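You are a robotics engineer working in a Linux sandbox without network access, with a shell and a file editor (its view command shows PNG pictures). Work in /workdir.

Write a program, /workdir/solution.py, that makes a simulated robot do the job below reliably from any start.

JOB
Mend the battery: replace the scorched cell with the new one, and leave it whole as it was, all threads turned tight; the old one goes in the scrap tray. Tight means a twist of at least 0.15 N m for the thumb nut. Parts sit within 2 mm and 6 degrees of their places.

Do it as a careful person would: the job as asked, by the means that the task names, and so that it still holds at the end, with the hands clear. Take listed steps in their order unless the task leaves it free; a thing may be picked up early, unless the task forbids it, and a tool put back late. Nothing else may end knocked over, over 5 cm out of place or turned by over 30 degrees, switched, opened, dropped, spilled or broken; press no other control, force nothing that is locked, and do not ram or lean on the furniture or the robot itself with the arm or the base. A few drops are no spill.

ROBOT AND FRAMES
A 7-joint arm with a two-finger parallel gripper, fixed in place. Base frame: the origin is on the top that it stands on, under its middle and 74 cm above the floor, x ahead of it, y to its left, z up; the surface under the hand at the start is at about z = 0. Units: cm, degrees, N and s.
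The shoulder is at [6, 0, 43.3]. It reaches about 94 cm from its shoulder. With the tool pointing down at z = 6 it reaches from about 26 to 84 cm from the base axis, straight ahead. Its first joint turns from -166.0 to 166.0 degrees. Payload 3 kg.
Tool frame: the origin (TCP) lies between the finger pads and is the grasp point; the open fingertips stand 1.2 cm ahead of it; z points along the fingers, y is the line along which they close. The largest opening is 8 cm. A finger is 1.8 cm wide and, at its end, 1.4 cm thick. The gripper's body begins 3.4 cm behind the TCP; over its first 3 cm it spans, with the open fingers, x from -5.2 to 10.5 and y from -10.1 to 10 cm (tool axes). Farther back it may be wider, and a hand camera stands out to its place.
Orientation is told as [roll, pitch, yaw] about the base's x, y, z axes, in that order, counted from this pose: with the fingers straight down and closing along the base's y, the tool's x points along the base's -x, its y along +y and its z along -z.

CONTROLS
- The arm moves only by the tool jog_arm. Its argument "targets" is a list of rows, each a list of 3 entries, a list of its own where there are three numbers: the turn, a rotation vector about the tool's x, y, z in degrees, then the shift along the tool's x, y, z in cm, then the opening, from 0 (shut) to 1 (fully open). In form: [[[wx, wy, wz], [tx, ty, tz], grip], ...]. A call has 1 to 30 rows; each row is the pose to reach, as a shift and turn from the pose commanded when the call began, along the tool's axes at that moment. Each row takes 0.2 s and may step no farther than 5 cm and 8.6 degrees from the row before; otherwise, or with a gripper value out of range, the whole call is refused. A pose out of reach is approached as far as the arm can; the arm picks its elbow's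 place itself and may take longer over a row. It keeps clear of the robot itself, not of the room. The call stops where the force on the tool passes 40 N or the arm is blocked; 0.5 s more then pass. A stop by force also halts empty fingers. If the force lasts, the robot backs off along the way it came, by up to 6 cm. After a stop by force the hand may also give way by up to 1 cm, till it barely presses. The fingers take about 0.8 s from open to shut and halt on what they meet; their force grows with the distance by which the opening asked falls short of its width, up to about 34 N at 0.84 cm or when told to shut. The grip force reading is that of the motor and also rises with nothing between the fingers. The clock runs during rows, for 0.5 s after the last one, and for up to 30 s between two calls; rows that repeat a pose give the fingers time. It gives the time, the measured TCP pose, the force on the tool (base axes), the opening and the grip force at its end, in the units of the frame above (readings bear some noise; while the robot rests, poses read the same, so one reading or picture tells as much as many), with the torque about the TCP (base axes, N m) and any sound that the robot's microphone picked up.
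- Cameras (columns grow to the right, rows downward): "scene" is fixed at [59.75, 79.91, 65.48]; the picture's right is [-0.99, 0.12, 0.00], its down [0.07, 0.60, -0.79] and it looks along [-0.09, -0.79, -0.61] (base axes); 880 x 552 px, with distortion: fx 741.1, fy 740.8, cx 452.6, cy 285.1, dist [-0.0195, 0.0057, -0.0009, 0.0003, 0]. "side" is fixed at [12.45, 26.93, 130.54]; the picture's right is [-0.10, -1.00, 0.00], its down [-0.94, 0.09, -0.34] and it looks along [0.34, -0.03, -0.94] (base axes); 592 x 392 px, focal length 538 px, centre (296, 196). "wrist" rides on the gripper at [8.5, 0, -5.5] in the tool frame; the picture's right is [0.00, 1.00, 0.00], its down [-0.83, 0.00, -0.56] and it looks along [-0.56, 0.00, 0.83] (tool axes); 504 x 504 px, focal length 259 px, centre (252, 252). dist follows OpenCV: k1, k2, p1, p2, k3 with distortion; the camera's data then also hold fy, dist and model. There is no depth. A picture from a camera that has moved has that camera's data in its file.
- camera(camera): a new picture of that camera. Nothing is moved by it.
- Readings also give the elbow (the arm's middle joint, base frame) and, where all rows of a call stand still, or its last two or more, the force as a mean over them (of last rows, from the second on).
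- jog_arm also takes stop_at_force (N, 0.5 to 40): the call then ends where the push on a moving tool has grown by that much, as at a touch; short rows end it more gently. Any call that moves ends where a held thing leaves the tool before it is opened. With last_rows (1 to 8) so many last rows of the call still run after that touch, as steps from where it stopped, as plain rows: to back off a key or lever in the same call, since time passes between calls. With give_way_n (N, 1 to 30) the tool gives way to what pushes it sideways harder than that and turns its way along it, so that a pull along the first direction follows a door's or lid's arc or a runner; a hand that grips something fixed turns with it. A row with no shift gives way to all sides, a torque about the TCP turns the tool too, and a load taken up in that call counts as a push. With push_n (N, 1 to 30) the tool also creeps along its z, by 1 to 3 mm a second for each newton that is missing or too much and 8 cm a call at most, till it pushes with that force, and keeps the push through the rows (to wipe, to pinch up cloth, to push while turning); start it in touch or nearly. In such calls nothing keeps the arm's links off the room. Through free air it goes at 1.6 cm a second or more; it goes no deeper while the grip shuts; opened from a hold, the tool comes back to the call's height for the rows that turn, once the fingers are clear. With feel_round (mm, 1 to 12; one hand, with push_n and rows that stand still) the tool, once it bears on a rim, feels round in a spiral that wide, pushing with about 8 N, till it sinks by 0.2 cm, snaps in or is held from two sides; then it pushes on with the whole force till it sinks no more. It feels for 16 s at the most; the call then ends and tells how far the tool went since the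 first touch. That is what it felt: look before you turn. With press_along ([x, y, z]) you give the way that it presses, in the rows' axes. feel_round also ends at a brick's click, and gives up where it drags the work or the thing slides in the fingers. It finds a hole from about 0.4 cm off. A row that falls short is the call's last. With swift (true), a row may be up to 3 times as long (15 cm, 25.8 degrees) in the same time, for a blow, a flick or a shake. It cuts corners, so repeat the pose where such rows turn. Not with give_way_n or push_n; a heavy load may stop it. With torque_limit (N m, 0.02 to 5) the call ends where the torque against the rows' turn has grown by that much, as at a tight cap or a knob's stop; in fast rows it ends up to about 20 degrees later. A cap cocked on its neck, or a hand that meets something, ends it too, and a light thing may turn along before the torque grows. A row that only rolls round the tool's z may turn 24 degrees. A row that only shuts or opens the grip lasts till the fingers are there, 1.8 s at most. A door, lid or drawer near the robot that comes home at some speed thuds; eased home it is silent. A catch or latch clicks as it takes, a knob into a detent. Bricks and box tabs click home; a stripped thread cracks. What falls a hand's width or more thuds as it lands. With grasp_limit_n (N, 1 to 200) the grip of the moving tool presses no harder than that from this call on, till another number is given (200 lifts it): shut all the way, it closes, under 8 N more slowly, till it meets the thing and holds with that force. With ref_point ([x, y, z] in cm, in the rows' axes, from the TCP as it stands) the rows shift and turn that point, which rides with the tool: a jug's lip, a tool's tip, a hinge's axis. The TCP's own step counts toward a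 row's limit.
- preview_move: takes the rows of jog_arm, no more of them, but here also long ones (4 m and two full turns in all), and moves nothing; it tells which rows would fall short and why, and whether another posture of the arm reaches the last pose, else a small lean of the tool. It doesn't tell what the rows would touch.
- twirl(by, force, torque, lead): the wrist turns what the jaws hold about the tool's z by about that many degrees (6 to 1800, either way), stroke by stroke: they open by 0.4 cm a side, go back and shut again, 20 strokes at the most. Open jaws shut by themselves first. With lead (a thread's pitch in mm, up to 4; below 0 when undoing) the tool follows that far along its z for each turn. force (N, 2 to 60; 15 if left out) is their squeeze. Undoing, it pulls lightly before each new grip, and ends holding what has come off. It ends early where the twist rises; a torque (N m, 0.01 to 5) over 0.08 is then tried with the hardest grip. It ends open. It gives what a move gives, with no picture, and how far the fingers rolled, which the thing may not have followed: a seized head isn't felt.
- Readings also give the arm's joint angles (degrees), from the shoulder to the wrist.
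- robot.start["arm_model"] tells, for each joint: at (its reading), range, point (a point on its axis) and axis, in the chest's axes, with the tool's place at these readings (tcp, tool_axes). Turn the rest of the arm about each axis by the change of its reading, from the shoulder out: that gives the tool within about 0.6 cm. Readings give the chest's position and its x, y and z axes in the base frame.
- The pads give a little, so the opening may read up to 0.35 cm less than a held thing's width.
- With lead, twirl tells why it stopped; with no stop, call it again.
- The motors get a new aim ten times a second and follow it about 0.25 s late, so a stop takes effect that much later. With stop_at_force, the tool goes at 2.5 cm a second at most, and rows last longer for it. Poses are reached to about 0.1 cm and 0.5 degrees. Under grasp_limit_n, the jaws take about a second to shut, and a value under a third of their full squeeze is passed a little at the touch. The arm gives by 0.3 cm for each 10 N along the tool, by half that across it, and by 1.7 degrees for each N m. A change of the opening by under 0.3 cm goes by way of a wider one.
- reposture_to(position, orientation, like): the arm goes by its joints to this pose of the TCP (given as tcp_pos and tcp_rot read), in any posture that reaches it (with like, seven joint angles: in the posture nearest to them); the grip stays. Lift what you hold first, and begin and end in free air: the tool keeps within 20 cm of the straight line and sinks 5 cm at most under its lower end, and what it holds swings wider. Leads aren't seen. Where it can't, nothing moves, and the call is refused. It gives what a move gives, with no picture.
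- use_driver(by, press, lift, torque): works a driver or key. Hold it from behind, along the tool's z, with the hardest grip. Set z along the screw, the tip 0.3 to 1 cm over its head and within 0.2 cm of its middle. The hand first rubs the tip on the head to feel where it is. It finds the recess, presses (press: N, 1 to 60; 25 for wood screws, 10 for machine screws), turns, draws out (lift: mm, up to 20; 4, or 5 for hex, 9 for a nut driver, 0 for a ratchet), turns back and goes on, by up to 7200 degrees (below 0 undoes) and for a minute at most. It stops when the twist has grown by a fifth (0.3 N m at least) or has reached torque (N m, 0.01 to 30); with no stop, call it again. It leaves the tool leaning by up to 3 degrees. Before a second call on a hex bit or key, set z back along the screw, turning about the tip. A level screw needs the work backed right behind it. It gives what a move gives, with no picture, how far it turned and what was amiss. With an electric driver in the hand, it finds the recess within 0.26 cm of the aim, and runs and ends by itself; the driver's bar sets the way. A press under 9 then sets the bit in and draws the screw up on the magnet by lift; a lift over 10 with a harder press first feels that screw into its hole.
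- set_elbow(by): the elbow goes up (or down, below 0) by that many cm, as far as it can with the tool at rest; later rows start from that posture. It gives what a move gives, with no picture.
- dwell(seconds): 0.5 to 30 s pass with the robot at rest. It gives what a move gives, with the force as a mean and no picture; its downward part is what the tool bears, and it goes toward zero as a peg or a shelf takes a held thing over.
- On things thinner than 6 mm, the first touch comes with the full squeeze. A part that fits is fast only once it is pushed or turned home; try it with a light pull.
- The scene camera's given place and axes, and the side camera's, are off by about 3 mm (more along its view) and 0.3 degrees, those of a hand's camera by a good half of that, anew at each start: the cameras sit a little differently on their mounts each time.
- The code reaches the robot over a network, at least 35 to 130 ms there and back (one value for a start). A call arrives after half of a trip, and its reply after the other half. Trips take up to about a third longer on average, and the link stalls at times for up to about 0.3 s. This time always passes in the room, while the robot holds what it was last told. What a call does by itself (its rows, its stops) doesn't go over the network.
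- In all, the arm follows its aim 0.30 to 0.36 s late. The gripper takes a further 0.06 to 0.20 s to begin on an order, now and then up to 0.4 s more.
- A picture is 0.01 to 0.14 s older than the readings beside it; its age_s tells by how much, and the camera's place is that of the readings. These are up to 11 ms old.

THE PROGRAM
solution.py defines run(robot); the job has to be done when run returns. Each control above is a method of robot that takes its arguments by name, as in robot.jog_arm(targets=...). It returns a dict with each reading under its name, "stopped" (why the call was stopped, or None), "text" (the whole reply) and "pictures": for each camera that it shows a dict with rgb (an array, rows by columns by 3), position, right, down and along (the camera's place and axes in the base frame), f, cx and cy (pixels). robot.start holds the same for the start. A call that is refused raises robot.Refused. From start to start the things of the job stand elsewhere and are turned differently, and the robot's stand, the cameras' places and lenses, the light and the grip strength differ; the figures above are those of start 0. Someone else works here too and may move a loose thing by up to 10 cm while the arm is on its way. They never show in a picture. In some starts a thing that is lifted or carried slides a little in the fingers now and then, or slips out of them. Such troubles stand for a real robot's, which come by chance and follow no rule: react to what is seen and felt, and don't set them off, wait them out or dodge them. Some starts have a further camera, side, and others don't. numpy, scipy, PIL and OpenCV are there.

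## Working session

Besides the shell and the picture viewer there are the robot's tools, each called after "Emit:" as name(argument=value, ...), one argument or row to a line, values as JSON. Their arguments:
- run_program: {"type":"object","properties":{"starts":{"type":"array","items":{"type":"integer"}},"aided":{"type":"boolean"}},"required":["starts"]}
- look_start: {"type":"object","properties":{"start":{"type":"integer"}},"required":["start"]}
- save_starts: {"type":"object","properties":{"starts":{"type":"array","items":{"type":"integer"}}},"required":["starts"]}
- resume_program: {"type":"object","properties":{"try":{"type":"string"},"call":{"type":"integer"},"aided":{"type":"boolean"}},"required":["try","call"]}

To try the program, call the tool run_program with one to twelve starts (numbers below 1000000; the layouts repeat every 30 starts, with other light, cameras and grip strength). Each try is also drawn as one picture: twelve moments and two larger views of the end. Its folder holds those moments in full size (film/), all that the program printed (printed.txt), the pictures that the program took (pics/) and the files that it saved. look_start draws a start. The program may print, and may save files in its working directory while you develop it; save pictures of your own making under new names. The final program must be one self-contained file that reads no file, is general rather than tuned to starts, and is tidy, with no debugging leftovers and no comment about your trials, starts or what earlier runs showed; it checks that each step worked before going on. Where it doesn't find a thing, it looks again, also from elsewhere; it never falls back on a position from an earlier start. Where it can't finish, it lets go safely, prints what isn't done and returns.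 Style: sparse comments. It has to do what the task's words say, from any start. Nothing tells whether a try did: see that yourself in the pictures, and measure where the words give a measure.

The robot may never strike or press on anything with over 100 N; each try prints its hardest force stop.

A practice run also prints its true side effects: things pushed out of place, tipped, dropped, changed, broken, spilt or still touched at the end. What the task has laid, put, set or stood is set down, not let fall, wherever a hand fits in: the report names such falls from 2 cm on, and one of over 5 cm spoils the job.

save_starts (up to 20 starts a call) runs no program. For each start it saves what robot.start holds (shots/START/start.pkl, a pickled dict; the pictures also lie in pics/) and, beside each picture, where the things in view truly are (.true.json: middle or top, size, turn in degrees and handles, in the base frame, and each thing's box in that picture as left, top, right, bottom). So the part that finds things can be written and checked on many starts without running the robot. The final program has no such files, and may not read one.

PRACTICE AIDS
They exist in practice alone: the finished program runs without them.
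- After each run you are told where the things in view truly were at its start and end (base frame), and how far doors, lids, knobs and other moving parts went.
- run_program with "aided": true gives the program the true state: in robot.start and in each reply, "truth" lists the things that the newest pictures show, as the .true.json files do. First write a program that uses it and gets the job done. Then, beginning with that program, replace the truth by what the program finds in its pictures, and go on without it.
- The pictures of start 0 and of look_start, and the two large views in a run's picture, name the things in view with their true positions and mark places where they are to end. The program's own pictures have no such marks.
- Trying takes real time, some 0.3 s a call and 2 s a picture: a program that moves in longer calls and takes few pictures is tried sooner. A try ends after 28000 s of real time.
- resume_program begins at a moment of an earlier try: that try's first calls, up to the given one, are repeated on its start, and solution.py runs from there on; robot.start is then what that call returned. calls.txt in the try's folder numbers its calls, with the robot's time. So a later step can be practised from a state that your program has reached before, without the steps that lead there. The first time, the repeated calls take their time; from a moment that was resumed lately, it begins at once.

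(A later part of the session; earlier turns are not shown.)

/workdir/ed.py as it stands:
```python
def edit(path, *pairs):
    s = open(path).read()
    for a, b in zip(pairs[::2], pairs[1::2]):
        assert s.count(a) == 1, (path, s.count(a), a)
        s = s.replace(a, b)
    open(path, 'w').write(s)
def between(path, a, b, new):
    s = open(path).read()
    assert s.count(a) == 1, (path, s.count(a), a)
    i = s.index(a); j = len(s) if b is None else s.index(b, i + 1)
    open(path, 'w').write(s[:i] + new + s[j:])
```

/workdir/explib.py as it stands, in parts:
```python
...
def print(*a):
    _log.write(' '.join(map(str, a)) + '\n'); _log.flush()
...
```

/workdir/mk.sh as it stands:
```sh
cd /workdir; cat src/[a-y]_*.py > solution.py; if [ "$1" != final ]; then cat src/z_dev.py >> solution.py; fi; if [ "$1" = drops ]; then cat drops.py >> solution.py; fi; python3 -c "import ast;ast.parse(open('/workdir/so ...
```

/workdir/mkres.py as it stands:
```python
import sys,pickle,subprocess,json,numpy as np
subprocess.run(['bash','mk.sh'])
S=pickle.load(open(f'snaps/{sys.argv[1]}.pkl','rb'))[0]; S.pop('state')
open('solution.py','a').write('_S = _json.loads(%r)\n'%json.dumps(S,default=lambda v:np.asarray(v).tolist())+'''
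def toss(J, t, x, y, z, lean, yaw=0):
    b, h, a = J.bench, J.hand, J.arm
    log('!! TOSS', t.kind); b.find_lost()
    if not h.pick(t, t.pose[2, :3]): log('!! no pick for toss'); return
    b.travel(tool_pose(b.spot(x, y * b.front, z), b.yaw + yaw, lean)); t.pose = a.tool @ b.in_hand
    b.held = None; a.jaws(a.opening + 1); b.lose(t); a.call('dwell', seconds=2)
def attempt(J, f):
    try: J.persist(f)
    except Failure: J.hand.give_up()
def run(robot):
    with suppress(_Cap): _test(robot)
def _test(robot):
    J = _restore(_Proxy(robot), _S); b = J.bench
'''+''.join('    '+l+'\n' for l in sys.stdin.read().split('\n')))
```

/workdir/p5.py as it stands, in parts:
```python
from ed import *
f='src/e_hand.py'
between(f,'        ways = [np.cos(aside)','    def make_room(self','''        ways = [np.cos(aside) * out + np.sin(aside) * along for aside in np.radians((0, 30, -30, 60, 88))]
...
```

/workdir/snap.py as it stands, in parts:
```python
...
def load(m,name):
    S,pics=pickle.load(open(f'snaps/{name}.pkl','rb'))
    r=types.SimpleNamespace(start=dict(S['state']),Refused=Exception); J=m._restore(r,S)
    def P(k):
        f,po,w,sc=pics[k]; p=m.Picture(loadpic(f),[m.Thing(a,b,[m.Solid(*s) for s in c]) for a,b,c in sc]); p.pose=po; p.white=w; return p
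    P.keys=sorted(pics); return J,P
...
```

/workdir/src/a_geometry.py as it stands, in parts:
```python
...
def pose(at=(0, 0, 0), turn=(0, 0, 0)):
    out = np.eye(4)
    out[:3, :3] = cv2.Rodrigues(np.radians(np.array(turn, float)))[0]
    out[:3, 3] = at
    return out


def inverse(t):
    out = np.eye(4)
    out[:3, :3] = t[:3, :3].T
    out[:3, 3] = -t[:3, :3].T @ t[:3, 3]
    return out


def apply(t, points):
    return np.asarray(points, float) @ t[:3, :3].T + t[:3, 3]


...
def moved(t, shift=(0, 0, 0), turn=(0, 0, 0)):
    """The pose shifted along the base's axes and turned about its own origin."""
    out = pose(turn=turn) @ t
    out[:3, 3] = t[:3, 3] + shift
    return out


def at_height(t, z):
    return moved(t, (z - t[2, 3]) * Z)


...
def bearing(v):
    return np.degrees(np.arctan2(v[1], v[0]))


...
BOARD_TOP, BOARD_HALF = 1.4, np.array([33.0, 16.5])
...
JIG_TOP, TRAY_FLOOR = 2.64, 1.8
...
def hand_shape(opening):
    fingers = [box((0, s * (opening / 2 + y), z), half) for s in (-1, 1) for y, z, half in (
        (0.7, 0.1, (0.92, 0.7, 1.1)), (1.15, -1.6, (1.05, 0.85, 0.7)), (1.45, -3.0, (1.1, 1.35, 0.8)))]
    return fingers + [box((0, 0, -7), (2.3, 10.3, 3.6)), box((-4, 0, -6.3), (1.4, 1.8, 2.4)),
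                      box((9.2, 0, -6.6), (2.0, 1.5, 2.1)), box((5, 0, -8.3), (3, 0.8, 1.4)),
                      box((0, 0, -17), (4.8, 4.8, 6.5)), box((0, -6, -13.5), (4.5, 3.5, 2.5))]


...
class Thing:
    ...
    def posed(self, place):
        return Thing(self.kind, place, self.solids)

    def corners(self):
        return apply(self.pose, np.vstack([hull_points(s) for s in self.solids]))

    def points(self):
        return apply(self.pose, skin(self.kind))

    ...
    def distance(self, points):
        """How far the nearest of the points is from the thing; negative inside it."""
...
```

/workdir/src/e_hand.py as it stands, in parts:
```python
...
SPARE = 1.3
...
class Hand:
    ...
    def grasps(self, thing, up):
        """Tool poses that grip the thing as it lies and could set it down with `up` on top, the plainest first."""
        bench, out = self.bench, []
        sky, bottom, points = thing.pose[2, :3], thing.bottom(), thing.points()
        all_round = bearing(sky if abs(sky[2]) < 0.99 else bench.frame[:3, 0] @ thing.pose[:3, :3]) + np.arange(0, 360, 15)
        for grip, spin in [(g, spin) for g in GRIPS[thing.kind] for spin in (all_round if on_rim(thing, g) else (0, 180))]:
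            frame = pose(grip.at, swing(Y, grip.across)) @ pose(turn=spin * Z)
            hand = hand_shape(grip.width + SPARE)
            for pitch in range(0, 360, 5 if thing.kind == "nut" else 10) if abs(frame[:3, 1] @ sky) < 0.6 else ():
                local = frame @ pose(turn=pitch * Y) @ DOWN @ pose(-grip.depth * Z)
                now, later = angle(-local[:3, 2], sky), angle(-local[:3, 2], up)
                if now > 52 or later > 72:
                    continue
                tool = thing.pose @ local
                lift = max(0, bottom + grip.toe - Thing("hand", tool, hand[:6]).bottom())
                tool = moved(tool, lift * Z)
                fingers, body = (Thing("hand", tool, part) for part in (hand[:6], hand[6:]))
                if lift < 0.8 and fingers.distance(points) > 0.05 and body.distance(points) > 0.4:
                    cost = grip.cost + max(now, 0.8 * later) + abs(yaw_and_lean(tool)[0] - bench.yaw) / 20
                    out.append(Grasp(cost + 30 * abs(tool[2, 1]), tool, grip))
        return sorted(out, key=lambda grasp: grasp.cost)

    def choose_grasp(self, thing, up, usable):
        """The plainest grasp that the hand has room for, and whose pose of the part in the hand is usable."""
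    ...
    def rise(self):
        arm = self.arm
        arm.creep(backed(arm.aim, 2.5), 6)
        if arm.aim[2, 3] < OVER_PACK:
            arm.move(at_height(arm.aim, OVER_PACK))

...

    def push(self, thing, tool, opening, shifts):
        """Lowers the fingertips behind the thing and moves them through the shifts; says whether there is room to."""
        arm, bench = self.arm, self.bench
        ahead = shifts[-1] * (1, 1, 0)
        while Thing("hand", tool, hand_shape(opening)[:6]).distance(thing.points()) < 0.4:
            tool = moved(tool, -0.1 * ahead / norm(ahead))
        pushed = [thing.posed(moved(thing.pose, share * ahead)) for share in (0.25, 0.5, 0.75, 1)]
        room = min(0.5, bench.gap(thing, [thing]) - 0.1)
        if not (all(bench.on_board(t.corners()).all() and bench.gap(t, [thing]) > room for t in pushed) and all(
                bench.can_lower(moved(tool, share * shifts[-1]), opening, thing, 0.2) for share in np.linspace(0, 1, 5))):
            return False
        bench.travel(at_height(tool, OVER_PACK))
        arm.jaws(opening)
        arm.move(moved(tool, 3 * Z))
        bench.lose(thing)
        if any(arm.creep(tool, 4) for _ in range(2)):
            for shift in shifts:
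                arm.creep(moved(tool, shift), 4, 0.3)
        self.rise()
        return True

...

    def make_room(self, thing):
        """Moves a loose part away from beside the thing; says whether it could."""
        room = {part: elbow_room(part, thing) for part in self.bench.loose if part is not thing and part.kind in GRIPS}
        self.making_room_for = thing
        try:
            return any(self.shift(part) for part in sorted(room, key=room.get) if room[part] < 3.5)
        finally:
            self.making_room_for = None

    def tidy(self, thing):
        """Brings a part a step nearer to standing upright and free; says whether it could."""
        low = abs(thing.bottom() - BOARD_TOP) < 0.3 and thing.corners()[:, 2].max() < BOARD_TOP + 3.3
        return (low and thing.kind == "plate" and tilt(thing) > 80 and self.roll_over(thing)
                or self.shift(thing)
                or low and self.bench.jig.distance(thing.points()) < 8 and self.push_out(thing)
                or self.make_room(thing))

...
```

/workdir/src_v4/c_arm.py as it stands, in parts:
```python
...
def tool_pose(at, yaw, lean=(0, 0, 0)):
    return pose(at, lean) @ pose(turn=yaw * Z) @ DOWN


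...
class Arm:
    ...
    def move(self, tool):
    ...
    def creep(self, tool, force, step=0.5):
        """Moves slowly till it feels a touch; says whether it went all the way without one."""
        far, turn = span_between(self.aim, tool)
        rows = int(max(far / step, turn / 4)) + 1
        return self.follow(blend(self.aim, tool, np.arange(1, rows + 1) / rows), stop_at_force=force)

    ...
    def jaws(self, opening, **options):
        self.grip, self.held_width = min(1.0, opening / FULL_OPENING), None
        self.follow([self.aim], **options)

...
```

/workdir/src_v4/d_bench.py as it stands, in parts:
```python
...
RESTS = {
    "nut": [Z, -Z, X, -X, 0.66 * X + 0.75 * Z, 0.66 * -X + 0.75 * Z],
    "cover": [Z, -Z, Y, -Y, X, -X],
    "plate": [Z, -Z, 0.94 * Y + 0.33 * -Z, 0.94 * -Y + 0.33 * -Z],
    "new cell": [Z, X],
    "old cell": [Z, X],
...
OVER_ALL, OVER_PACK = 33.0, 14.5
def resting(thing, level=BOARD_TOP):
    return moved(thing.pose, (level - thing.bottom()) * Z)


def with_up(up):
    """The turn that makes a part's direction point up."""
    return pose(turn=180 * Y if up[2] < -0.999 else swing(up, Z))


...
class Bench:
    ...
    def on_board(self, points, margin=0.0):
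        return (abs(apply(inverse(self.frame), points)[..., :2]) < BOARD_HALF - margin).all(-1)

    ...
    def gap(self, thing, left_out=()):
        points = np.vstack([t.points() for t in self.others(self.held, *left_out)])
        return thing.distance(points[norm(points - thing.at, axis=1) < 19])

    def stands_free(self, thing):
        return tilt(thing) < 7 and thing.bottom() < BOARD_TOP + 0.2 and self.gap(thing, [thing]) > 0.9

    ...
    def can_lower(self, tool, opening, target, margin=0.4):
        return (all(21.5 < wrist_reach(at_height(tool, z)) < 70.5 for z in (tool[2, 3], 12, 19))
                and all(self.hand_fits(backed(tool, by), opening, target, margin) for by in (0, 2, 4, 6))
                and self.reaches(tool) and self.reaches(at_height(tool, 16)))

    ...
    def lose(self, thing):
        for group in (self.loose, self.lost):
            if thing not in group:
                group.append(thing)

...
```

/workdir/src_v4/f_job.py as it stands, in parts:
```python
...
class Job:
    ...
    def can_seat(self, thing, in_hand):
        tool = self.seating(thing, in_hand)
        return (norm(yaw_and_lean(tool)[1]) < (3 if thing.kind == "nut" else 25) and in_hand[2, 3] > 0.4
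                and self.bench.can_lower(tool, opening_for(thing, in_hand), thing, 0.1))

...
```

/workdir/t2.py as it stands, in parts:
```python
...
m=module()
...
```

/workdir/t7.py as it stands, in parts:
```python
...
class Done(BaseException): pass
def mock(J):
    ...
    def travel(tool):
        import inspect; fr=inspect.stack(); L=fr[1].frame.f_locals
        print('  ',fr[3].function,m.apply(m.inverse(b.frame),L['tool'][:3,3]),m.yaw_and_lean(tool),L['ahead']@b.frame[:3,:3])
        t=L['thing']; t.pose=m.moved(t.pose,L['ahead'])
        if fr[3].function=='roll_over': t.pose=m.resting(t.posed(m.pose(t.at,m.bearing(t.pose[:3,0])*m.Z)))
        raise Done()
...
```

```bash
cd /workdir && sed -n '128,132p' runs/022_start22/log.txt | cut -c1-200; python3 - <<'E'
from ed import *
edit('src/e_hand.py','''            hand = hand_shape(grip.width + SPARE)
            for pitch''','''            hand, shut = hand_shape(grip.width + SPARE), hand_shape(grip.width + 0.3)[:6]
            for pitch''',
'''                fingers, body = (Thing("hand", tool, part) for part in (hand[:6], hand[6:]))
                if lift < 0.8 and fingers.distance(points) > 0.05 and body.distance(points) > 0.4:''',
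'''                if lift < 0.8 and all(Thing("hand", tool, part).distance(points) > least
                                      for part, least in ((hand[:6], 0.05), (shut, -0.2), (hand[6:], 0.4))):''')
E
bash mk.sh; python3 t7.py
```

```text
68 _test/refit/tidy/shift/pick/reach_for/settle jog_a t 984.9 [48.22, 27.13, 3.02] [0.0, -0.1, -134.9] op 2.85 Fz -0.1 j [10, -38, 12] 
69 _test/refit/tidy/shift/pick/reach_for/settle jog_a t 986.0 [48.22, 27.12, 3.01] [0.0, -0.1, -134.9] op 2.85 Fz -0.5 j [10, -38, 12] 
70 _test/refit/tidy/shift/pick/jaws jog_a t 987.1 [48.21, 27.12, 2.94] [0.0, -0.1, -134.9] op 2.28 Fz 0.3 j [10, -38, 12] 
71 _test/refit/tidy/shift/pick/take/jaws jog_a t 988.9 [48.21, 27.12, 2.94] [0.0, -0.1, -134.9] op 2.88 Fz 1.3 j [10, -38, 12] 
   !! Setback the fingers did not close on it
t0 new cell [64.99 31.29  2.31] yaw 53.4 up [ 0.6  0.8 -0. ] [13.1   0.66  2.31] 1.0 1.400079490045029
  shift cover [0. 0. 1.] 0 -> [-12.    13.5    4.65] 45.03270698826615
   2.2 s
  shift new cell [ 1.  0. -0.] 0.0 -> [16.   10.5   2.31] 135.03855155953784
   1.3 s
  shift new cell [0. 0. 1.] 0.0 -> [16.   10.5   4.65] 135.03270698817863
   0.4 s
  ok
t8 plate [67.2  18.11  2.54] yaw 64.3 up [-0.85  0.41 -0.33] [ 5.35 -5.27  2.54] 1.0 1.3999765326005444
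   push_out [ 1.88 -3.68  4.33] (np.float64(135.07304613919803), array([14.12, 14.16, -0.  ])) [ 4.33 -2.5   0.  ]
   2.1 s
  shift plate [-0.   -0.94 -0.33] 50 -> [-22.     3.     2.54] 50.30251457333279
   5.6 s
  shift plate [-0.   -0.91  0.42] 40 -> [22.  12.   2.5] -134.92695370653752
   3.8 s
  shift plate [-0.   -0.34  0.94] 40 -> [20.  12.   1.9] -134.92695379043994
   0.3 s
  shift plate [0. 0. 1.] 0 -> [18.   12.    1.53] 45.07304613919787
   0.2 s
  ok
t22 plate [54.33 32.94  2.66] yaw 44.0 up [ 0.02 -0.04 -1.  ] [-3.27  4.43  2.66] 1.0 1.440977520574572
  shift cover [0. 0. 1.] 0 -> [-24.     7.5    4.65] 134.904632455766
   2.7 s
   push_out [5.42 4.87 3.11] (np.float64(134.90463245576603), array([-26.91, -26.83,   0.  ])) [-8.99  0.31  0.  ]
   1.7 s
  shift plate [-0.01  0.04 -1.  ] 60 -> [-6.   13.5   2.62] 44.887598692417754
   0.5 s
   roll_over [-6.  16.1  2.8] (np.float64(-45.112401307582246), array([-0., -0.,  0.])) [-0.  -7.5  0. ]
   0.1 s
  ok
```

```bash
cd /workdir && python3 - <<'E'
from ed import *
edit('src/e_hand.py',
'''                if lift < 0.8 and all(Thing("hand", tool, part).distance(points) > least
                                      for part, least in ((hand[:6], 0.05), (shut, -0.2), (hand[6:], 0.4))):''',
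'''                fingers, body = (Thing("hand", tool, part) for part in (hand[:6] + shut, hand[6:]))
                if lift < 0.8 and fingers.distance(points) > 0.05 and body.distance(points) > 0.4:''')
E
python3 mkres.py t22 <<< "_CAP = 260; globals()['_CAP']=260; attempt(J, lambda: J.refit(J.plate))"
```

```text
(no output)
```

Emit:
resume_program(
  try="020_start22",
  call=361,
  aided=true,
)

```text
start 22: the program ran to its end; ended at 1150 s after 169 calls; force stops 0; side effects: none; picture: runs/023_start22/film.png
truly, at the start (base frame, cm): new cell middle [46.5, 32.4, 4.7], turned 83.0 degrees; pack cover middle [59.8, 32.2, 7.0], turned -135.0 degrees; thumb nut middle [64.1, 36.6, 11.0], turned -135.0 degrees; thumb nut middle [55.4, 27.8, 11.0], turned -135.0 degrees; pack scrap top [69.2, 27.4, 1.8], turned -126.0 degrees; leaflet middle [79.5, 12.4, 13.3], turned -135.0 degrees; cell holder middle [59.8, 32.2, 6.3], turned -135.0 degrees; scrap tray middle [69.2, 27.4, 2.7], turned -126.0 degrees; grey work board middle [59.8, 32.2, 1.4], turned -135.0 degrees
truly, at the end (base frame, cm): battery cell middle [62.7, 35.2, 5.1], turned -135.0 degrees; battery cell middle [61.2, 33.7, 5.1], turned -135.0 degrees; new cell middle [59.7, 32.1, 5.1], turned 12.0 degrees; battery cell middle [58.1, 30.6, 5.1], turned -133.0 degrees; battery cell middle [56.7, 29.1, 5.1], turned -135.0 degrees; contact plate middle [59.7, 32.2, 9.0], turned -134.0 degrees; pack cover middle [37.4, 20.5, 4.6], turned 135.0 degrees; thumb nut middle [50.5, 18.6, 2.1], turned 41.0 degrees; thumb nut middle [55.6, 19.5, 2.1], turned 130.0 degrees; scorched cell middle [69.3, 27.3, 5.1], turned -125.0 degrees; pack scrap top [69.1, 27.4, 1.8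], turned -126.0 degrees; cell holder middle [59.7, 32.2, 6.3], turned -135.0 degrees; grey work board middle [59.7, 32.2, 1.4], turned -135.0 degrees; scrap tray middle [69.1, 27.4, 2.7], turned -126.0 degrees; leaflet middle [79.5, 12.4, 13.3], turned -135.0 degrees
```

```bash
cd /workdir && grep -n "push\|FOUND\|!!\|TRUTH contact\|# take\|seated" runs/023_start22/log.txt | grep -v "travel\|rise" | cut -c1-200 | tail -n +7| head -50
```

```text
83:36 _test/refit/tidy/push_out/push/creep jog_a t 933.8 [53.61, 33.25, 3.13] [-0.1, 37.8, 135.1] op 0.0 Fz -0.5 j [-16, -52, 33] 
89:   TRUTH contact plate [48.3, 27.1, 2.1] yaw -135.0 tilt 180
115:   # search FOUND plate [48.3  27.01  2.57] yaw 45.0 up [ 0. -0. -1.] cpu 3.4
134:   # take plate [48.22 26.97  2.57] yaw 45.5 up [-0.  0. -1.] in hand [0.01 0.01 0.72] [  21.9  -178.53    0.  ] cpu 0.1
137:   TRUTH contact plate [48.3, 27.0, 3.5] yaw -135.0 tilt 180
150:   TRUTH contact plate [45.9, 37.3, 11.8] yaw 45.0 tilt 179
161:   TRUTH contact plate [45.8, 37.4, 4.6] yaw 45.0 tilt 179
173:   TRUTH contact plate [45.9, 37.4, 2.1] yaw 45.0 tilt 179
205:   # search FOUND plate [45.97 37.31  2.57] yaw -135.1 up [ 0. -0. -1.] cpu 3.2
209:106 _test/refit/tidy/roll_over/push/jaws jog_a t 1043.6 [44.15, 39.03, 14.5] [0.0, 0.3, -45.2] op 4.51 Fz -0.2 j [-18, 22, 26] 
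210:107 _test/refit/tidy/roll_over/push/move jog_a t 1045.5 [44.22, 39.1, 5.73] [0.0, 0.3, -45.2] op 4.51 Fz 0.6 j [-12, 27, 18] 
211:108 _test/refit/tidy/roll_over/push/creep jog_a t 1047.6 [44.1, 39.1, 2.78] [0.0, 0.3, -45.2] op 4.51 Fz -0.6 j [-10, 28, 16] 
212:109 _test/refit/tidy/roll_over/push/creep jog_a t 1050.5 [46.31, 36.98, 3.95] [0.0, 0.3, -45.2] op 4.51 Fz 0.1 j [-10, 28, 17] 
213:110 _test/refit/tidy/roll_over/push/creep jog_a t 1054.4 [49.48, 33.78, 4.58] [0.0, 0.3, -45.2] op 4.51 Fz -0.6 j [-11, 27, 18] 
220:   TRUTH contact plate [50.4, 33.0, 2.1] yaw 45.0 tilt 0
238:   # search FOUND plate [50.41 32.91  1.53] yaw -135.4 up [0. 0. 1.] cpu 3.3
265:   # take plate [50.44 32.9   1.53] yaw -135.5 up [-0. -0.  1.] in hand [ 0.25 -0.02  1.39] [ 0.24  8.09 -0.  ] cpu 0.1
268:   TRUTH contact plate [50.3, 32.9, 3.7] yaw 45.0 tilt 0
280:   TRUTH contact plate [59.8, 32.1, 13.9] yaw -135.0 tilt 2
308:   TRUTH contact plate [59.7, 32.2, 9.0] yaw -134.0 tilt 0
312:   # check_seat seated plate [59.76 32.12  8.44] yaw 45.0 up [-0.  0.  1.] cpu 0.3
```

```bash
cd /workdir && python3 mkres.py t8 <<< "globals()['_CAP']=300; attempt(J, lambda: J.remove(J.plate))"
```

```text
(no output)
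```

Emit:
resume_program(
  try="020_start8",
  call=170,
  aided=true,
)

```text
start 8: the program ran to its end; ended at 858 s after 130 calls; force stops 0; side effects: none; picture: runs/024_start8/film.png
truly, at the start (base frame, cm): new cell middle [53.2, 7.5, 4.7], turned -109.0 degrees; pack cover middle [59.8, 18.0, 7.0], turned -135.0 degrees; thumb nut middle [64.1, 22.4, 11.0], turned -135.0 degrees; thumb nut middle [55.4, 13.6, 11.0], turned -135.0 degrees; pack scrap top [48.1, -0.7, 1.8], turned -135.0 degrees; scrap tray middle [48.1, -0.7, 2.7], turned -135.0 degrees; leaflet middle [79.5, -1.7, 13.3], turned -135.0 degrees; cell holder middle [59.8, 18.0, 6.3], turned -135.0 degrees
truly, at the end (base frame, cm): battery cell middle [62.7, 21.1, 5.1], turned -135.0 degrees; battery cell middle [61.2, 19.5, 5.1], turned -135.0 degrees; new cell middle [53.2, 7.5, 4.7], turned -109.0 degrees; battery cell middle [58.2, 16.5, 5.1], turned -135.0 degrees; battery cell middle [56.7, 14.9, 5.1], turned -135.0 degrees; contact plate middle [69.1, 17.9, 2.4], turned -113.0 degrees; pack cover middle [50.3, 27.6, 4.6], turned -135.0 degrees; thumb nut middle [63.9, 30.8, 2.1], turned 130.0 degrees; thumb nut middle [47.0, 13.7, 2.1], turned -45.0 degrees; scorched cell middle [59.7, 18.0, 5.1], turned -135.0 degrees; pack scrap top [48.1, -0.7, 1.8], turned -135.0 degrees; cell holder middle [59.7, 18.0, 6.3], turned -135.0 degrees; grey work board middle [59.7, 18.0, 1.4], turned -135.0 degrees; leaflet middle [79.5, -1.7, 13.3], turned -135.0 degrees; scrap tray middle [48.1, -0.7, 2.7], turned -135.0 degrees
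```

```bash
cd /workdir && grep -n "push/cr\|FOUND\|!!\|TRUTH contact\|# take\|seated" runs/024_start8/log.txt | grep -v "travel\|rise" | cut -c1-200 | head -50
```

```text
6:6 _test/remove/tidy/push_out/push/creep jog_a t 603.5 [63.67, 16.81, 4.35] [0.1, -20.3, 135.2] op 0.0 Fz 0.2 j [13, 9, 40] 
7:7 _test/remove/tidy/push_out/push/creep jog_a t 605.1 [64.53, 17.06, 4.44] [0.0, -20.3, 135.2] op 0.0 Fz -0.7 j [13, 9, 41] stopped in row 5
18:   TRUTH contact plate [67.0, 18.3, 2.4] yaw -116.0 tilt 110
50:   # search FOUND plate [67.36 18.13  2.54] yaw 64.2 up [-0.85  0.41 -0.33] cpu 3.6
55:32 _test/remove/tidy/push_out/push/creep jog_a t 651.2 [63.84, 16.7, 4.24] [0.2, -19.6, 134.8] op 0.01 Fz -0.3 j [19, 0, 39] 
56:33 _test/remove/tidy/push_out/push/creep jog_a t 653.1 [64.88, 17.04, 4.21] [0.2, -19.7, 134.8] op 0.01 Fz -0.9 j [19, -1, 41] stopped in row 6
62:   TRUTH contact plate [67.6, 18.2, 2.4] yaw -115.0 tilt 110
88:   # search FOUND plate [68.   17.95  2.54] yaw 64.8 up [-0.85  0.4  -0.33] cpu 3.3
94:59 _test/remove/tidy/push_out/push/creep jog_a t 703.5 [65.36, 18.36, 4.37] [0.1, 25.1, -44.8] op 0.0 Fz -0.2 j [2, 25, 50] 
95:60 _test/remove/tidy/push_out/push/creep jog_a t 705.2 [66.13, 18.23, 4.39] [0.1, 25.1, -44.9] op 0.0 Fz 0.2 j [2, 25, 51] stopped in row 5
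102:   TRUTH contact plate [67.9, 18.1, 2.4] yaw -115.0 tilt 110
122:   # search FOUND plate [68.27 17.89  2.54] yaw 65.0 up [-0.86  0.4  -0.33] cpu 3.4
128:83 _test/remove/tidy/push_out/push/creep jog_a t 754.9 [64.77, 16.53, 4.36] [-0.1, 25.0, -45.0] op 0.0 Fz -0.2 j [-16, 43, 56] 
129:84 _test/remove/tidy/push_out/push/creep jog_a t 756.8 [65.98, 16.83, 4.44] [-0.1, 25.0, -45.0] op 0.0 Fz -0.4 j [-16, 43, 57] stopped in row 6
136:   TRUTH contact plate [68.3, 18.1, 2.4] yaw -115.0 tilt 110
154:   # search FOUND plate [68.66 17.91  2.54] yaw 65.2 up [-0.86  0.4  -0.33] cpu 3.7
160:105 _test/remove/tidy/push_out/push/creep jog_a t 804.0 [65.14, 16.51, 4.34] [0.3, 25.0, -44.9] op 0.01 Fz 0.0 j [-10, 38, 53] 
161:106 _test/remove/tidy/push_out/push/creep jog_a t 806.2 [66.52, 16.84, 4.3] [0.3, 25.0, -45.0] op 0.01 Fz 0.5 j [-10, 37, 55] stopped in row 7
168:   TRUTH contact plate [69.0, 18.0, 2.4] yaw -113.0 tilt 110
186:   # search FOUND plate [69.41 17.85  2.54] yaw 66.8 up [-0.87  0.37 -0.33] cpu 3.7
192:127 _test/remove/tidy/push_out/push/creep jog_a t 852.3 [68.68, 21.41, 4.34] [-0.1, 25.0, -44.6] op 0.0 Fz -0.4 j [-4, 30, 57] 
193:128 _test/remove/tidy/push_out/push/creep jog_a t 854.2 [69.05, 20.18, 4.38] [-0.1, 25.0, -44.6] op 0.0 Fz 0.3 j [-4, 30, 57] stopped in row 6
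```

```bash
cd /workdir && python3 - <<'E'
import json
L=[json.loads(l) for l in open('runs/024_start8/replies.txt')]
for i in (7,33,60,84,106,128):
    print(i,L[i][2]['stopped'],L[i][2]['contact_force'],L[i-1][2]['contact_force'],len(L[i][1]['targets']))
L=[json.loads(l) for l in open('runs/023_start22/replies.txt')]
for i in (35,36,109,110):
    print(i,L[i][2]['stopped'],L[i][2]['contact_force'],L[i-1][2]['contact_force'],len(L[i][1]['targets']))
E
```

```text
7 stopped in row 5: the force on the tool changed by as much as was asked; the commanded pose now lies on the row's line, as far along as the tool got [-0.1, -0.8, -0.7] [-0.1, -0.1, 0.2] 17
33 stopped in row 6: the force on the tool changed by as much as was asked; the commanded pose now lies on the row's line, as far along as the tool got [-0.2, -0.3, -0.9] [0.3, 1.0, -0.3] 17
60 stopped in row 5: the force on the tool changed by as much as was asked; the commanded pose now lies on the row's line, as far along as the tool got [0.0, -1.2, 0.2] [-0.5, -0.3, -0.2] 21
84 stopped in row 6: the force on the tool changed by as much as was asked; the commanded pose now lies on the row's line, as far along as the tool got [-0.3, 0.1, -0.4] [-0.9, 1.1, -0.2] 17
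106 stopped in row 7: the force on the tool changed by as much as was asked; the commanded pose now lies on the row's line, as far along as the tool got [-0.1, 0.8, 0.5] [0.4, -0.1, 0.0] 17
128 stopped in row 6: the force on the tool changed by as much as was asked; the commanded pose now lies on the row's line, as far along as the tool got [-0.7, -0.3, 0.3] [-0.5, 0.3, -0.4] 17
35 None [0.2, 0.8, 0.1] [-0.8, 0.3, 0.2] 21
36 None [0.2, 0.0, -0.5] [0.2, 0.8, 0.1] 10
109 None [0.0, 0.9, 0.1] [0.0, 0.5, -0.6] 11
110 None [0.9, -0.3, -0.6] [0.0, 0.9, 0.1] 16
```

```bash
cd /workdir && cat > p6.py <<'E'
from ed import *
f='src/e_hand.py'
between(f,'    def push(self,','    def make_room(self','''    def push(self, thing, tool, opening, way, far, rise):
        """Lowers the fingertips behind the thing and moves them ahead, rising; says whether there is room to."""
        arm, bench = self.arm, self.bench
        while Thing("hand", tool, hand_shape(opening)[:6]).distance(thing.points()) < 0.4:
            tool = moved(tool, -0.1 * way)
        path = [moved(tool, by * way + share * rise * Z) for by, share in ((0, 0), (2.5, 0.65), (0.65 * far, 0.85), (far, 1))]
        pushed = [thing.posed(moved(thing.pose, share * far * way)) for share in (0.25, 0.5, 0.75, 1)]
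        room = min(0.5, bench.gap(thing, [thing]) - 0.1)
        if not (all(bench.on_board(t.corners()).all() and bench.gap(t, [thing]) > room for t in pushed)
                and all(bench.can_lower(t, opening, thing, 0.2) for t in path)):
            return False
        bench.travel(at_height(tool, OVER_PACK))
        arm.jaws(opening)
        arm.move(moved(tool, 3 * Z))
        bench.lose(thing)
        for target in path:
            if not any(arm.creep(target, 4, 0.3) for _ in range(2)):
                break
        self.rise()
        return True

    def roll_over(self, plate):
        """Rolls the overturned plate face up by a long edge; says whether there is room to."""
        across, low = np.cross(Z, plate.pose[:3, 0]), at_height(plate.pose, BOARD_TOP + 1.4)[:3, 3]
        return any(self.push(plate, tool_pose(low, bearing(way) + turn), 4.5, way, 7.5, 1.7)
                   for way in (across, -across) if way @ plate.pose[:3, 2] < 0.3 for turn in (0, 180))

    def push_out(self, thing):
        """Pushes a part that lies beside the pack away from it; says whether there is room to."""
        bench, top = self.bench, thing.corners()[:, 2].max()
        along, out = (bench.frame[:3, :2] * np.sign(apply(inverse(bench.frame), thing.at)[:2])).T
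        ways = [np.cos(aside) * out + np.sin(aside) * along for aside in np.radians((0, 30, -30, 60, 88))]
        tools = [tool_pose(thing.at, bearing(out) + turn, lean * np.cross(Z, out)) @ pose(-1.2 * Z)
                 for turn, lean in ((180, 0), (0, 0), (180, 20), (0, 25), (0, 38))]
        return any(self.push(thing, resting(Thing("hand", tool, hand_shape(0)[:6]), z), 0, way, far, min(top - z - 0.2, 1))
                   for way, far, z, tool in itertools.product(ways, (9, 5), (BOARD_TOP + 0.2, JIG_TOP + 0.25), tools)
                   if z < top - 0.4)

''')
edit('t7.py',"L['ahead']@","L['way']*L['far']@","L['ahead']","L['way']*L['far']")
E
python3 p6.py; python3 mkres.py t8 <<< "globals()['_CAP']=300; attempt(J, lambda: J.remove(J.plate))"
```

```text
(no output)
```

Emit:
resume_program(
  try="020_start8",
  call=170,
  aided=true,
)

```text
start 8: the program ran to its end; ended at 868 s after 141 calls; force stops 0; side effects: none; picture: runs/025_start8/film.png
truly, at the start (base frame, cm): new cell middle [53.2, 7.5, 4.7], turned -109.0 degrees; pack cover middle [59.8, 18.0, 7.0], turned -135.0 degrees; thumb nut middle [64.1, 22.4, 11.0], turned -135.0 degrees; thumb nut middle [55.4, 13.6, 11.0], turned -135.0 degrees; pack scrap top [48.1, -0.7, 1.8], turned -135.0 degrees; scrap tray middle [48.1, -0.7, 2.7], turned -135.0 degrees; leaflet middle [79.5, -1.7, 13.3], turned -135.0 degrees; cell holder middle [59.8, 18.0, 6.3], turned -135.0 degrees
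truly, at the end (base frame, cm): battery cell middle [62.7, 21.1, 5.1], turned -135.0 degrees; battery cell middle [61.2, 19.5, 5.1], turned -135.0 degrees; new cell middle [53.2, 7.5, 4.7], turned -109.0 degrees; battery cell middle [58.2, 16.5, 5.1], turned -135.0 degrees; battery cell middle [56.7, 14.9, 5.1], turned -135.0 degrees; contact plate middle [67.9, 18.6, 2.4], turned -115.0 degrees; pack cover middle [50.3, 27.6, 4.6], turned -135.0 degrees; thumb nut middle [63.9, 30.8, 2.1], turned 130.0 degrees; thumb nut middle [47.0, 13.7, 2.1], turned -45.0 degrees; scorched cell middle [59.7, 18.0, 5.1], turned -135.0 degrees; pack scrap top [48.1, -0.7, 1.8], turned -135.0 degrees; cell holder middle [59.7, 18.0, 6.3], turned -135.0 degrees; grey work board middle [59.7, 18.0, 1.4], turned -135.0 degrees; leaflet middle [79.5, -1.7, 13.3], turned -135.0 degrees; scrap tray middle [48.1, -0.7, 2.7], turned -135.0 degrees
```

```bash
cd /workdir && grep -n "push/cr\|FOUND\|!!\|TRUTH contact\|# take\|seated" runs/025_start8/log.txt | grep -v "travel\|rise" | cut -c1-200 | head -50
```

```text
6:6 _test/remove/tidy/push_out/push/creep jog_a t 604.1 [63.68, 16.77, 4.28] [-0.2, -20.1, 135.0] op 0.01 Fz 0.4 j [13, 9, 39] 
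7:7 _test/remove/tidy/push_out/push/creep jog_a t 606.1 [64.89, 17.07, 4.54] [-0.2, -20.1, 135.0] op 0.01 Fz 0.8 j [13, 8, 41] stopped in row 7
8:8 _test/remove/tidy/push_out/push/creep jog_a t 607.3 [65.07, 17.21, 4.54] [-0.3, -20.0, 135.0] op 0.01 Fz 1.7 j [13, 8, 41] stopped in row 3
19:   TRUTH contact plate [67.0, 18.4, 2.4] yaw -116.0 tilt 110
51:   # search FOUND plate [67.39 18.24  2.54] yaw 64.6 up [-0.85  0.4  -0.33] cpu 3.5
56:33 _test/remove/tidy/push_out/push/creep jog_a t 654.1 [63.83, 16.87, 4.34] [0.3, -19.9, 135.0] op 0.0 Fz -0.2 j [20, -1, 40] 
57:34 _test/remove/tidy/push_out/push/creep jog_a t 656.2 [65.32, 17.31, 4.59] [0.3, -19.9, 135.1] op 0.0 Fz 1.3 j [20, -1, 42] stopped in row 8
58:35 _test/remove/tidy/push_out/push/creep jog_a t 657.5 [65.49, 17.37, 4.58] [0.3, -19.9, 135.1] op 0.0 Fz 1.6 j [20, -1, 42] stopped in row 3
64:   TRUTH contact plate [67.2, 18.5, 2.4] yaw -116.0 tilt 110
90:   # search FOUND plate [67.62 18.31  2.54] yaw 64.5 up [-0.85  0.41 -0.33] cpu 3.7
96:61 _test/remove/tidy/push_out/push/creep jog_a t 706.1 [64.08, 17.01, 4.31] [-0.1, -20.0, 135.1] op 0.0 Fz -0.3 j [22, -4, 40] 
97:62 _test/remove/tidy/push_out/push/creep jog_a t 708.3 [65.52, 17.39, 4.51] [0.0, -20.0, 135.1] op 0.0 Fz -0.1 j [22, -4, 42] stopped in row 8
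98:63 _test/remove/tidy/push_out/push/creep jog_a t 709.5 [65.64, 17.44, 4.53] [-0.1, -20.0, 135.1] op 0.0 Fz 0.8 j [22, -4, 42] stopped in row 3
104:   TRUTH contact plate [67.5, 18.6, 2.4] yaw -115.0 tilt 110
130:   # search FOUND plate [67.9  18.39  2.54] yaw 64.9 up [-0.85  0.4  -0.33] cpu 3.6
136:89 _test/remove/tidy/push_out/push/creep jog_a t 758.1 [64.28, 17.06, 4.41] [0.0, -20.2, 135.0] op 0.01 Fz 0.9 j [12, 10, 41] 
137:90 _test/remove/tidy/push_out/push/creep jog_a t 760.7 [66.42, 17.59, 4.75] [0.0, -20.2, 135.0] op 0.01 Fz 0.9 j [12, 9, 44] stopped in row 9
138:91 _test/remove/tidy/push_out/push/creep jog_a t 761.9 [66.47, 17.56, 4.76] [-0.1, -20.1, 135.0] op 0.01 Fz 1.9 j [12, 9, 44] stopped in row 2
162:   # search FOUND plate [68.   18.38  2.54] yaw 64.9 up [-0.85  0.4  -0.33] cpu 3.7
168:112 _test/remove/tidy/push_out/push/creep jog_a t 807.9 [65.33, 18.85, 4.33] [-0.1, 24.7, -44.7] op 0.02 Fz -0.7 j [1, 26, 50] 
169:113 _test/remove/tidy/push_out/push/creep jog_a t 809.8 [66.37, 18.6, 4.53] [-0.1, 24.7, -44.7] op 0.02 Fz 2.7 j [1, 26, 52] stopped in row 6
170:114 _test/remove/tidy/push_out/push/creep jog_a t 811.1 [66.75, 18.54, 4.6] [-0.1, 24.8, -44.7] op 0.02 Fz 1.0 j [0, 26, 52] stopped in row 3
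177:   TRUTH contact plate [67.8, 18.6, 2.4] yaw -115.0 tilt 110
197:   # search FOUND plate [68.21 18.36  2.54] yaw 65.0 up [-0.85  0.4  -0.33] cpu 3.7
203:137 _test/remove/tidy/push_out/push/creep jog_a t 860.2 [65.49, 18.89, 4.46] [0.1, 25.2, -45.1] op 0.04 Fz 0.4 j [0, 28, 51] 
204:138 _test/remove/tidy/push_out/push/creep jog_a t 862.4 [66.98, 18.52, 4.72] [0.1, 25.2, -45.0] op 0.04 Fz 1.8 j [0, 27, 53] stopped in row 8
205:139 _test/remove/tidy/push_out/push/creep jog_a t 863.8 [67.32, 18.36, 4.84] [0.2, 25.2, -45.0] op 0.04 Fz 1.0 j [0, 27, 54] stopped in row 3
```

```bash
cd /workdir && python3 - <<'E'
from ed import *
edit('src/e_hand.py','if z < top - 0.4)','if z < top - 0.4 and tool[:3, 2] @ way > -0.05)')
E
bash mk.sh; python3 t7.py; cat > t9.py <<'E'
from t7 import *
import io,contextlib,sys
rng=np.random.default_rng(int(sys.argv[1]))
for trial in range(int(sys.argv[2])):
    n=['t0','t8','t22','s24','s25'][trial%5]
    J,P=load(m,n); b=J.bench; t=J.plate; b.lost=[]; mock(J)
    if t not in b.loose: b.loose.append(t)
    while 1:
        up=m.RESTS['plate'][rng.choice([0,1,1,2,3])]
        t.pose=m.resting(t.posed(b.frame@m.pose((rng.normal(0,3),rng.choice([1,1,-1])*b.front*rng.uniform(3.5,9),0),rng.normal(0,15)*m.Z)@m.with_up(up)))
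        if b.gap(t,[t])>0.1: break
    s='%s %s up %s:'%(n,m.apply(m.inverse(b.frame),t.at)[:2],t.pose[:3,2]@b.frame[:3,:3]); f=io.StringIO(); r='LOOP'
    with contextlib.redirect_stdout(f):
      for i in range(9):
        if b.stands_free(t) and J.hand.choose_grasp(t,m.Z,lambda ih:J.can_seat(t,ih)): r='ok'; break
        try:
            if not J.hand.tidy(t): r='FAIL'; break
        except Done: pass
    print(s,r,[' '.join(l.split()[:2 if 'shift' in l else 1]) for l in f.getvalue().split('\n') if l], m.apply(m.inverse(b.frame),t.at)[:2],flush=True)
E
timeout 500 python3 t9.py 0 25
```

```text
t0 new cell [64.99 31.29  2.31] yaw 53.4 up [ 0.6  0.8 -0. ] [13.1   0.66  2.31] 1.0 1.400079490045029
  shift cover [0. 0. 1.] 0 -> [-12.    13.5    4.65] 45.03270698826615
   2.2 s
  shift new cell [ 1.  0. -0.] 0.0 -> [16.   10.5   2.31] 135.03855155953784
   1.4 s
  shift new cell [0. 0. 1.] 0.0 -> [16.   10.5   4.65] 135.03270698817863
   0.4 s
  ok
t8 plate [67.2  18.11  2.54] yaw 64.3 up [-0.85  0.41 -0.33] [ 5.35 -5.27  2.54] 1.0 1.3999765326005444
   push_out [-3.45 -5.37  3.04] (np.float64(135.07304613919797), array([14.12, 14.16, -0.  ])) [ 5.   -0.17  0.  ]
   1.6 s
  FAIL
t22 plate [54.33 32.94  2.66] yaw 44.0 up [ 0.02 -0.04 -1.  ] [-3.27  4.43  2.66] 1.0 1.440977520574572
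  shift cover [0. 0. 1.] 0 -> [-24.     7.5    4.65] 134.904632455766
   2.9 s
   push_out [5.42 4.87 3.11] (np.float64(134.90463245576603), array([-26.91, -26.83,   0.  ])) [-8.99  0.31  0.  ]
   1.4 s
  shift plate [-0.01  0.04 -1.  ] 60 -> [-6.   13.5   2.62] 44.887598692417754
   0.6 s
   roll_over [-6.  16.1  2.8] (np.float64(-45.112401307582246), array([-0., -0.,  0.])) [-0.  -7.5  0. ]
   0.1 s
  ok
t0 [-0.4   3.73] up [-0.03  0.94 -0.33]: ok ['shift plate', 'shift plate'] [-8.  9.]
t8 [ 1.08 -6.84] up [0. 0. 1.]: ok [] [ 1.08 -6.84]
t22 [-3.13 -5.09] up [ 0.09 -0.94 -0.33]: FAIL ['shift nut', 'shift cover'] [-3.13 -5.09]
s24 [-0.04 -8.77] up [ 0.  0. -1.]: LOOP ['push_out', 'shift plate', 'shift plate', 'shift plate', 'shift plate', 'shift plate', 'shift plate', 'shift plate', 'shift plate'] [26. -6.]
s25 [-7.1   8.17] up [0. 0. 1.]: ok ['shift plate'] [-12.    4.5]
t0 [-0.03 -8.26] up [ 0.07 -0.94 -0.33]: ok ['shift plate', 'shift plate'] [-12.   10.5]
t8 [-3.56  6.19] up [ 0.  0. -1.]: ok ['shift cover', 'shift new', 'shift nut', 'push_out', 'roll_over'] [-13.56  13.94]
t22 [-5.8  -4.28] up [-0.05 -0.94 -0.33]: ok ['shift nut', 'shift nut', 'push_out', 'shift plate', 'shift plate'] [-18.   6.]
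s24 [ 1.84 -5.68] up [0. 0. 1.]: ok [] [ 1.84 -5.68]
s25 [-0.85  8.88] up [ 0. -0. -1.]: ok ['shift plate', 'roll_over'] [-19.5   7.5]
t0 [-1.42  7.2 ] up [ 0.16  0.93 -0.33]: ok ['shift plate', 'shift plate'] [-12.   10.5]
t8 [-4.82  8.79] up [ 0.2  -0.92 -0.33]: ok ['push_out', 'shift cover', 'push_out', 'shift plate', 'shift plate'] [-12.   13.5]
t22 [-1.42  3.98] up [-0.03  0.94 -0.33]: ok ['shift cover', 'shift plate', 'shift plate', 'shift plate'] [-8.  13.5]
s24 [-2.36 -8.52] up [ 0.05  0.94 -0.33]: LOOP ['push_out', 'shift plate', 'shift plate', 'shift plate', 'shift plate', 'shift plate', 'shift plate', 'shift plate', 'shift plate'] [  2.  -13.5]
s25 [-0.23 -6.23] up [ 0. -0. -1.]: LOOP ['shift new', 'shift plate', 'shift plate', 'shift plate', 'shift plate', 'shift plate', 'shift plate', 'shift plate', 'shift plate'] [-12.   3.]
t0 [-1.5  -7.41] up [ 0.  0. -1.]: ok ['shift plate', 'roll_over'] [-16.   6.]
t8 [3.61 6.19] up [ 0. -0. -1.]: ok ['shift cover', 'shift nut', 'push_out', 'shift plate', 'roll_over'] [2. 6.]
t22 [-1.74  4.02] up [-0.02  0.94 -0.33]: ok ['shift cover', 'shift plate', 'shift plate', 'shift plate'] [-10.   9.]
s24 [-3.29  4.96] up [-0.11  0.94 -0.33]: LOOP ['shift plate', 'shift plate', 'shift plate', 'shift plate', 'shift plate', 'shift plate', 'shift plate', 'shift plate', 'shift plate'] [  2.  -13.5]
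s25 [ 2.76 -8.91] up [-0.28  0.9  -0.33]: LOOP ['shift new', 'push_out', 'shift plate', 'shift plate', 'shift plate', 'shift plate', 'shift plate', 'shift plate', 'shift plate'] [ -0.  -13.5]
t0 [ 0.48 -6.97] up [ 0.  0. -1.]: ok ['push_out', 'shift plate', 'roll_over'] [-12.   6.]
t8 [2.31 7.2 ] up [ 0. -0. -1.]: LOOP ['shift plate', 'shift plate', 'shift plate', 'shift plate', 'shift plate', 'shift plate', 'shift plate', 'shift plate', 'shift plate'] [20.  13.5]
t22 [-5.09 -8.32] up [ 0. -0. -1.]: FAIL ['shift nut', 'shift nut', 'shift cover'] [-5.09 -8.32]
s24 [ 1.82 -5.24] up [ 0.  0. -1.]: LOOP ['push_out', 'shift plate', 'shift plate', 'shift plate', 'shift plate', 'shift plate', 'shift plate', 'shift plate', 'shift plate'] [26. -6.]
s25 [4.35 5.12] up [ 0. -0. -1.]: LOOP ['shift cover', 'push_out', 'shift plate', 'shift plate', 'shift plate', 'shift plate', 'shift plate', 'shift plate', 'shift plate'] [12.  13.5]
```

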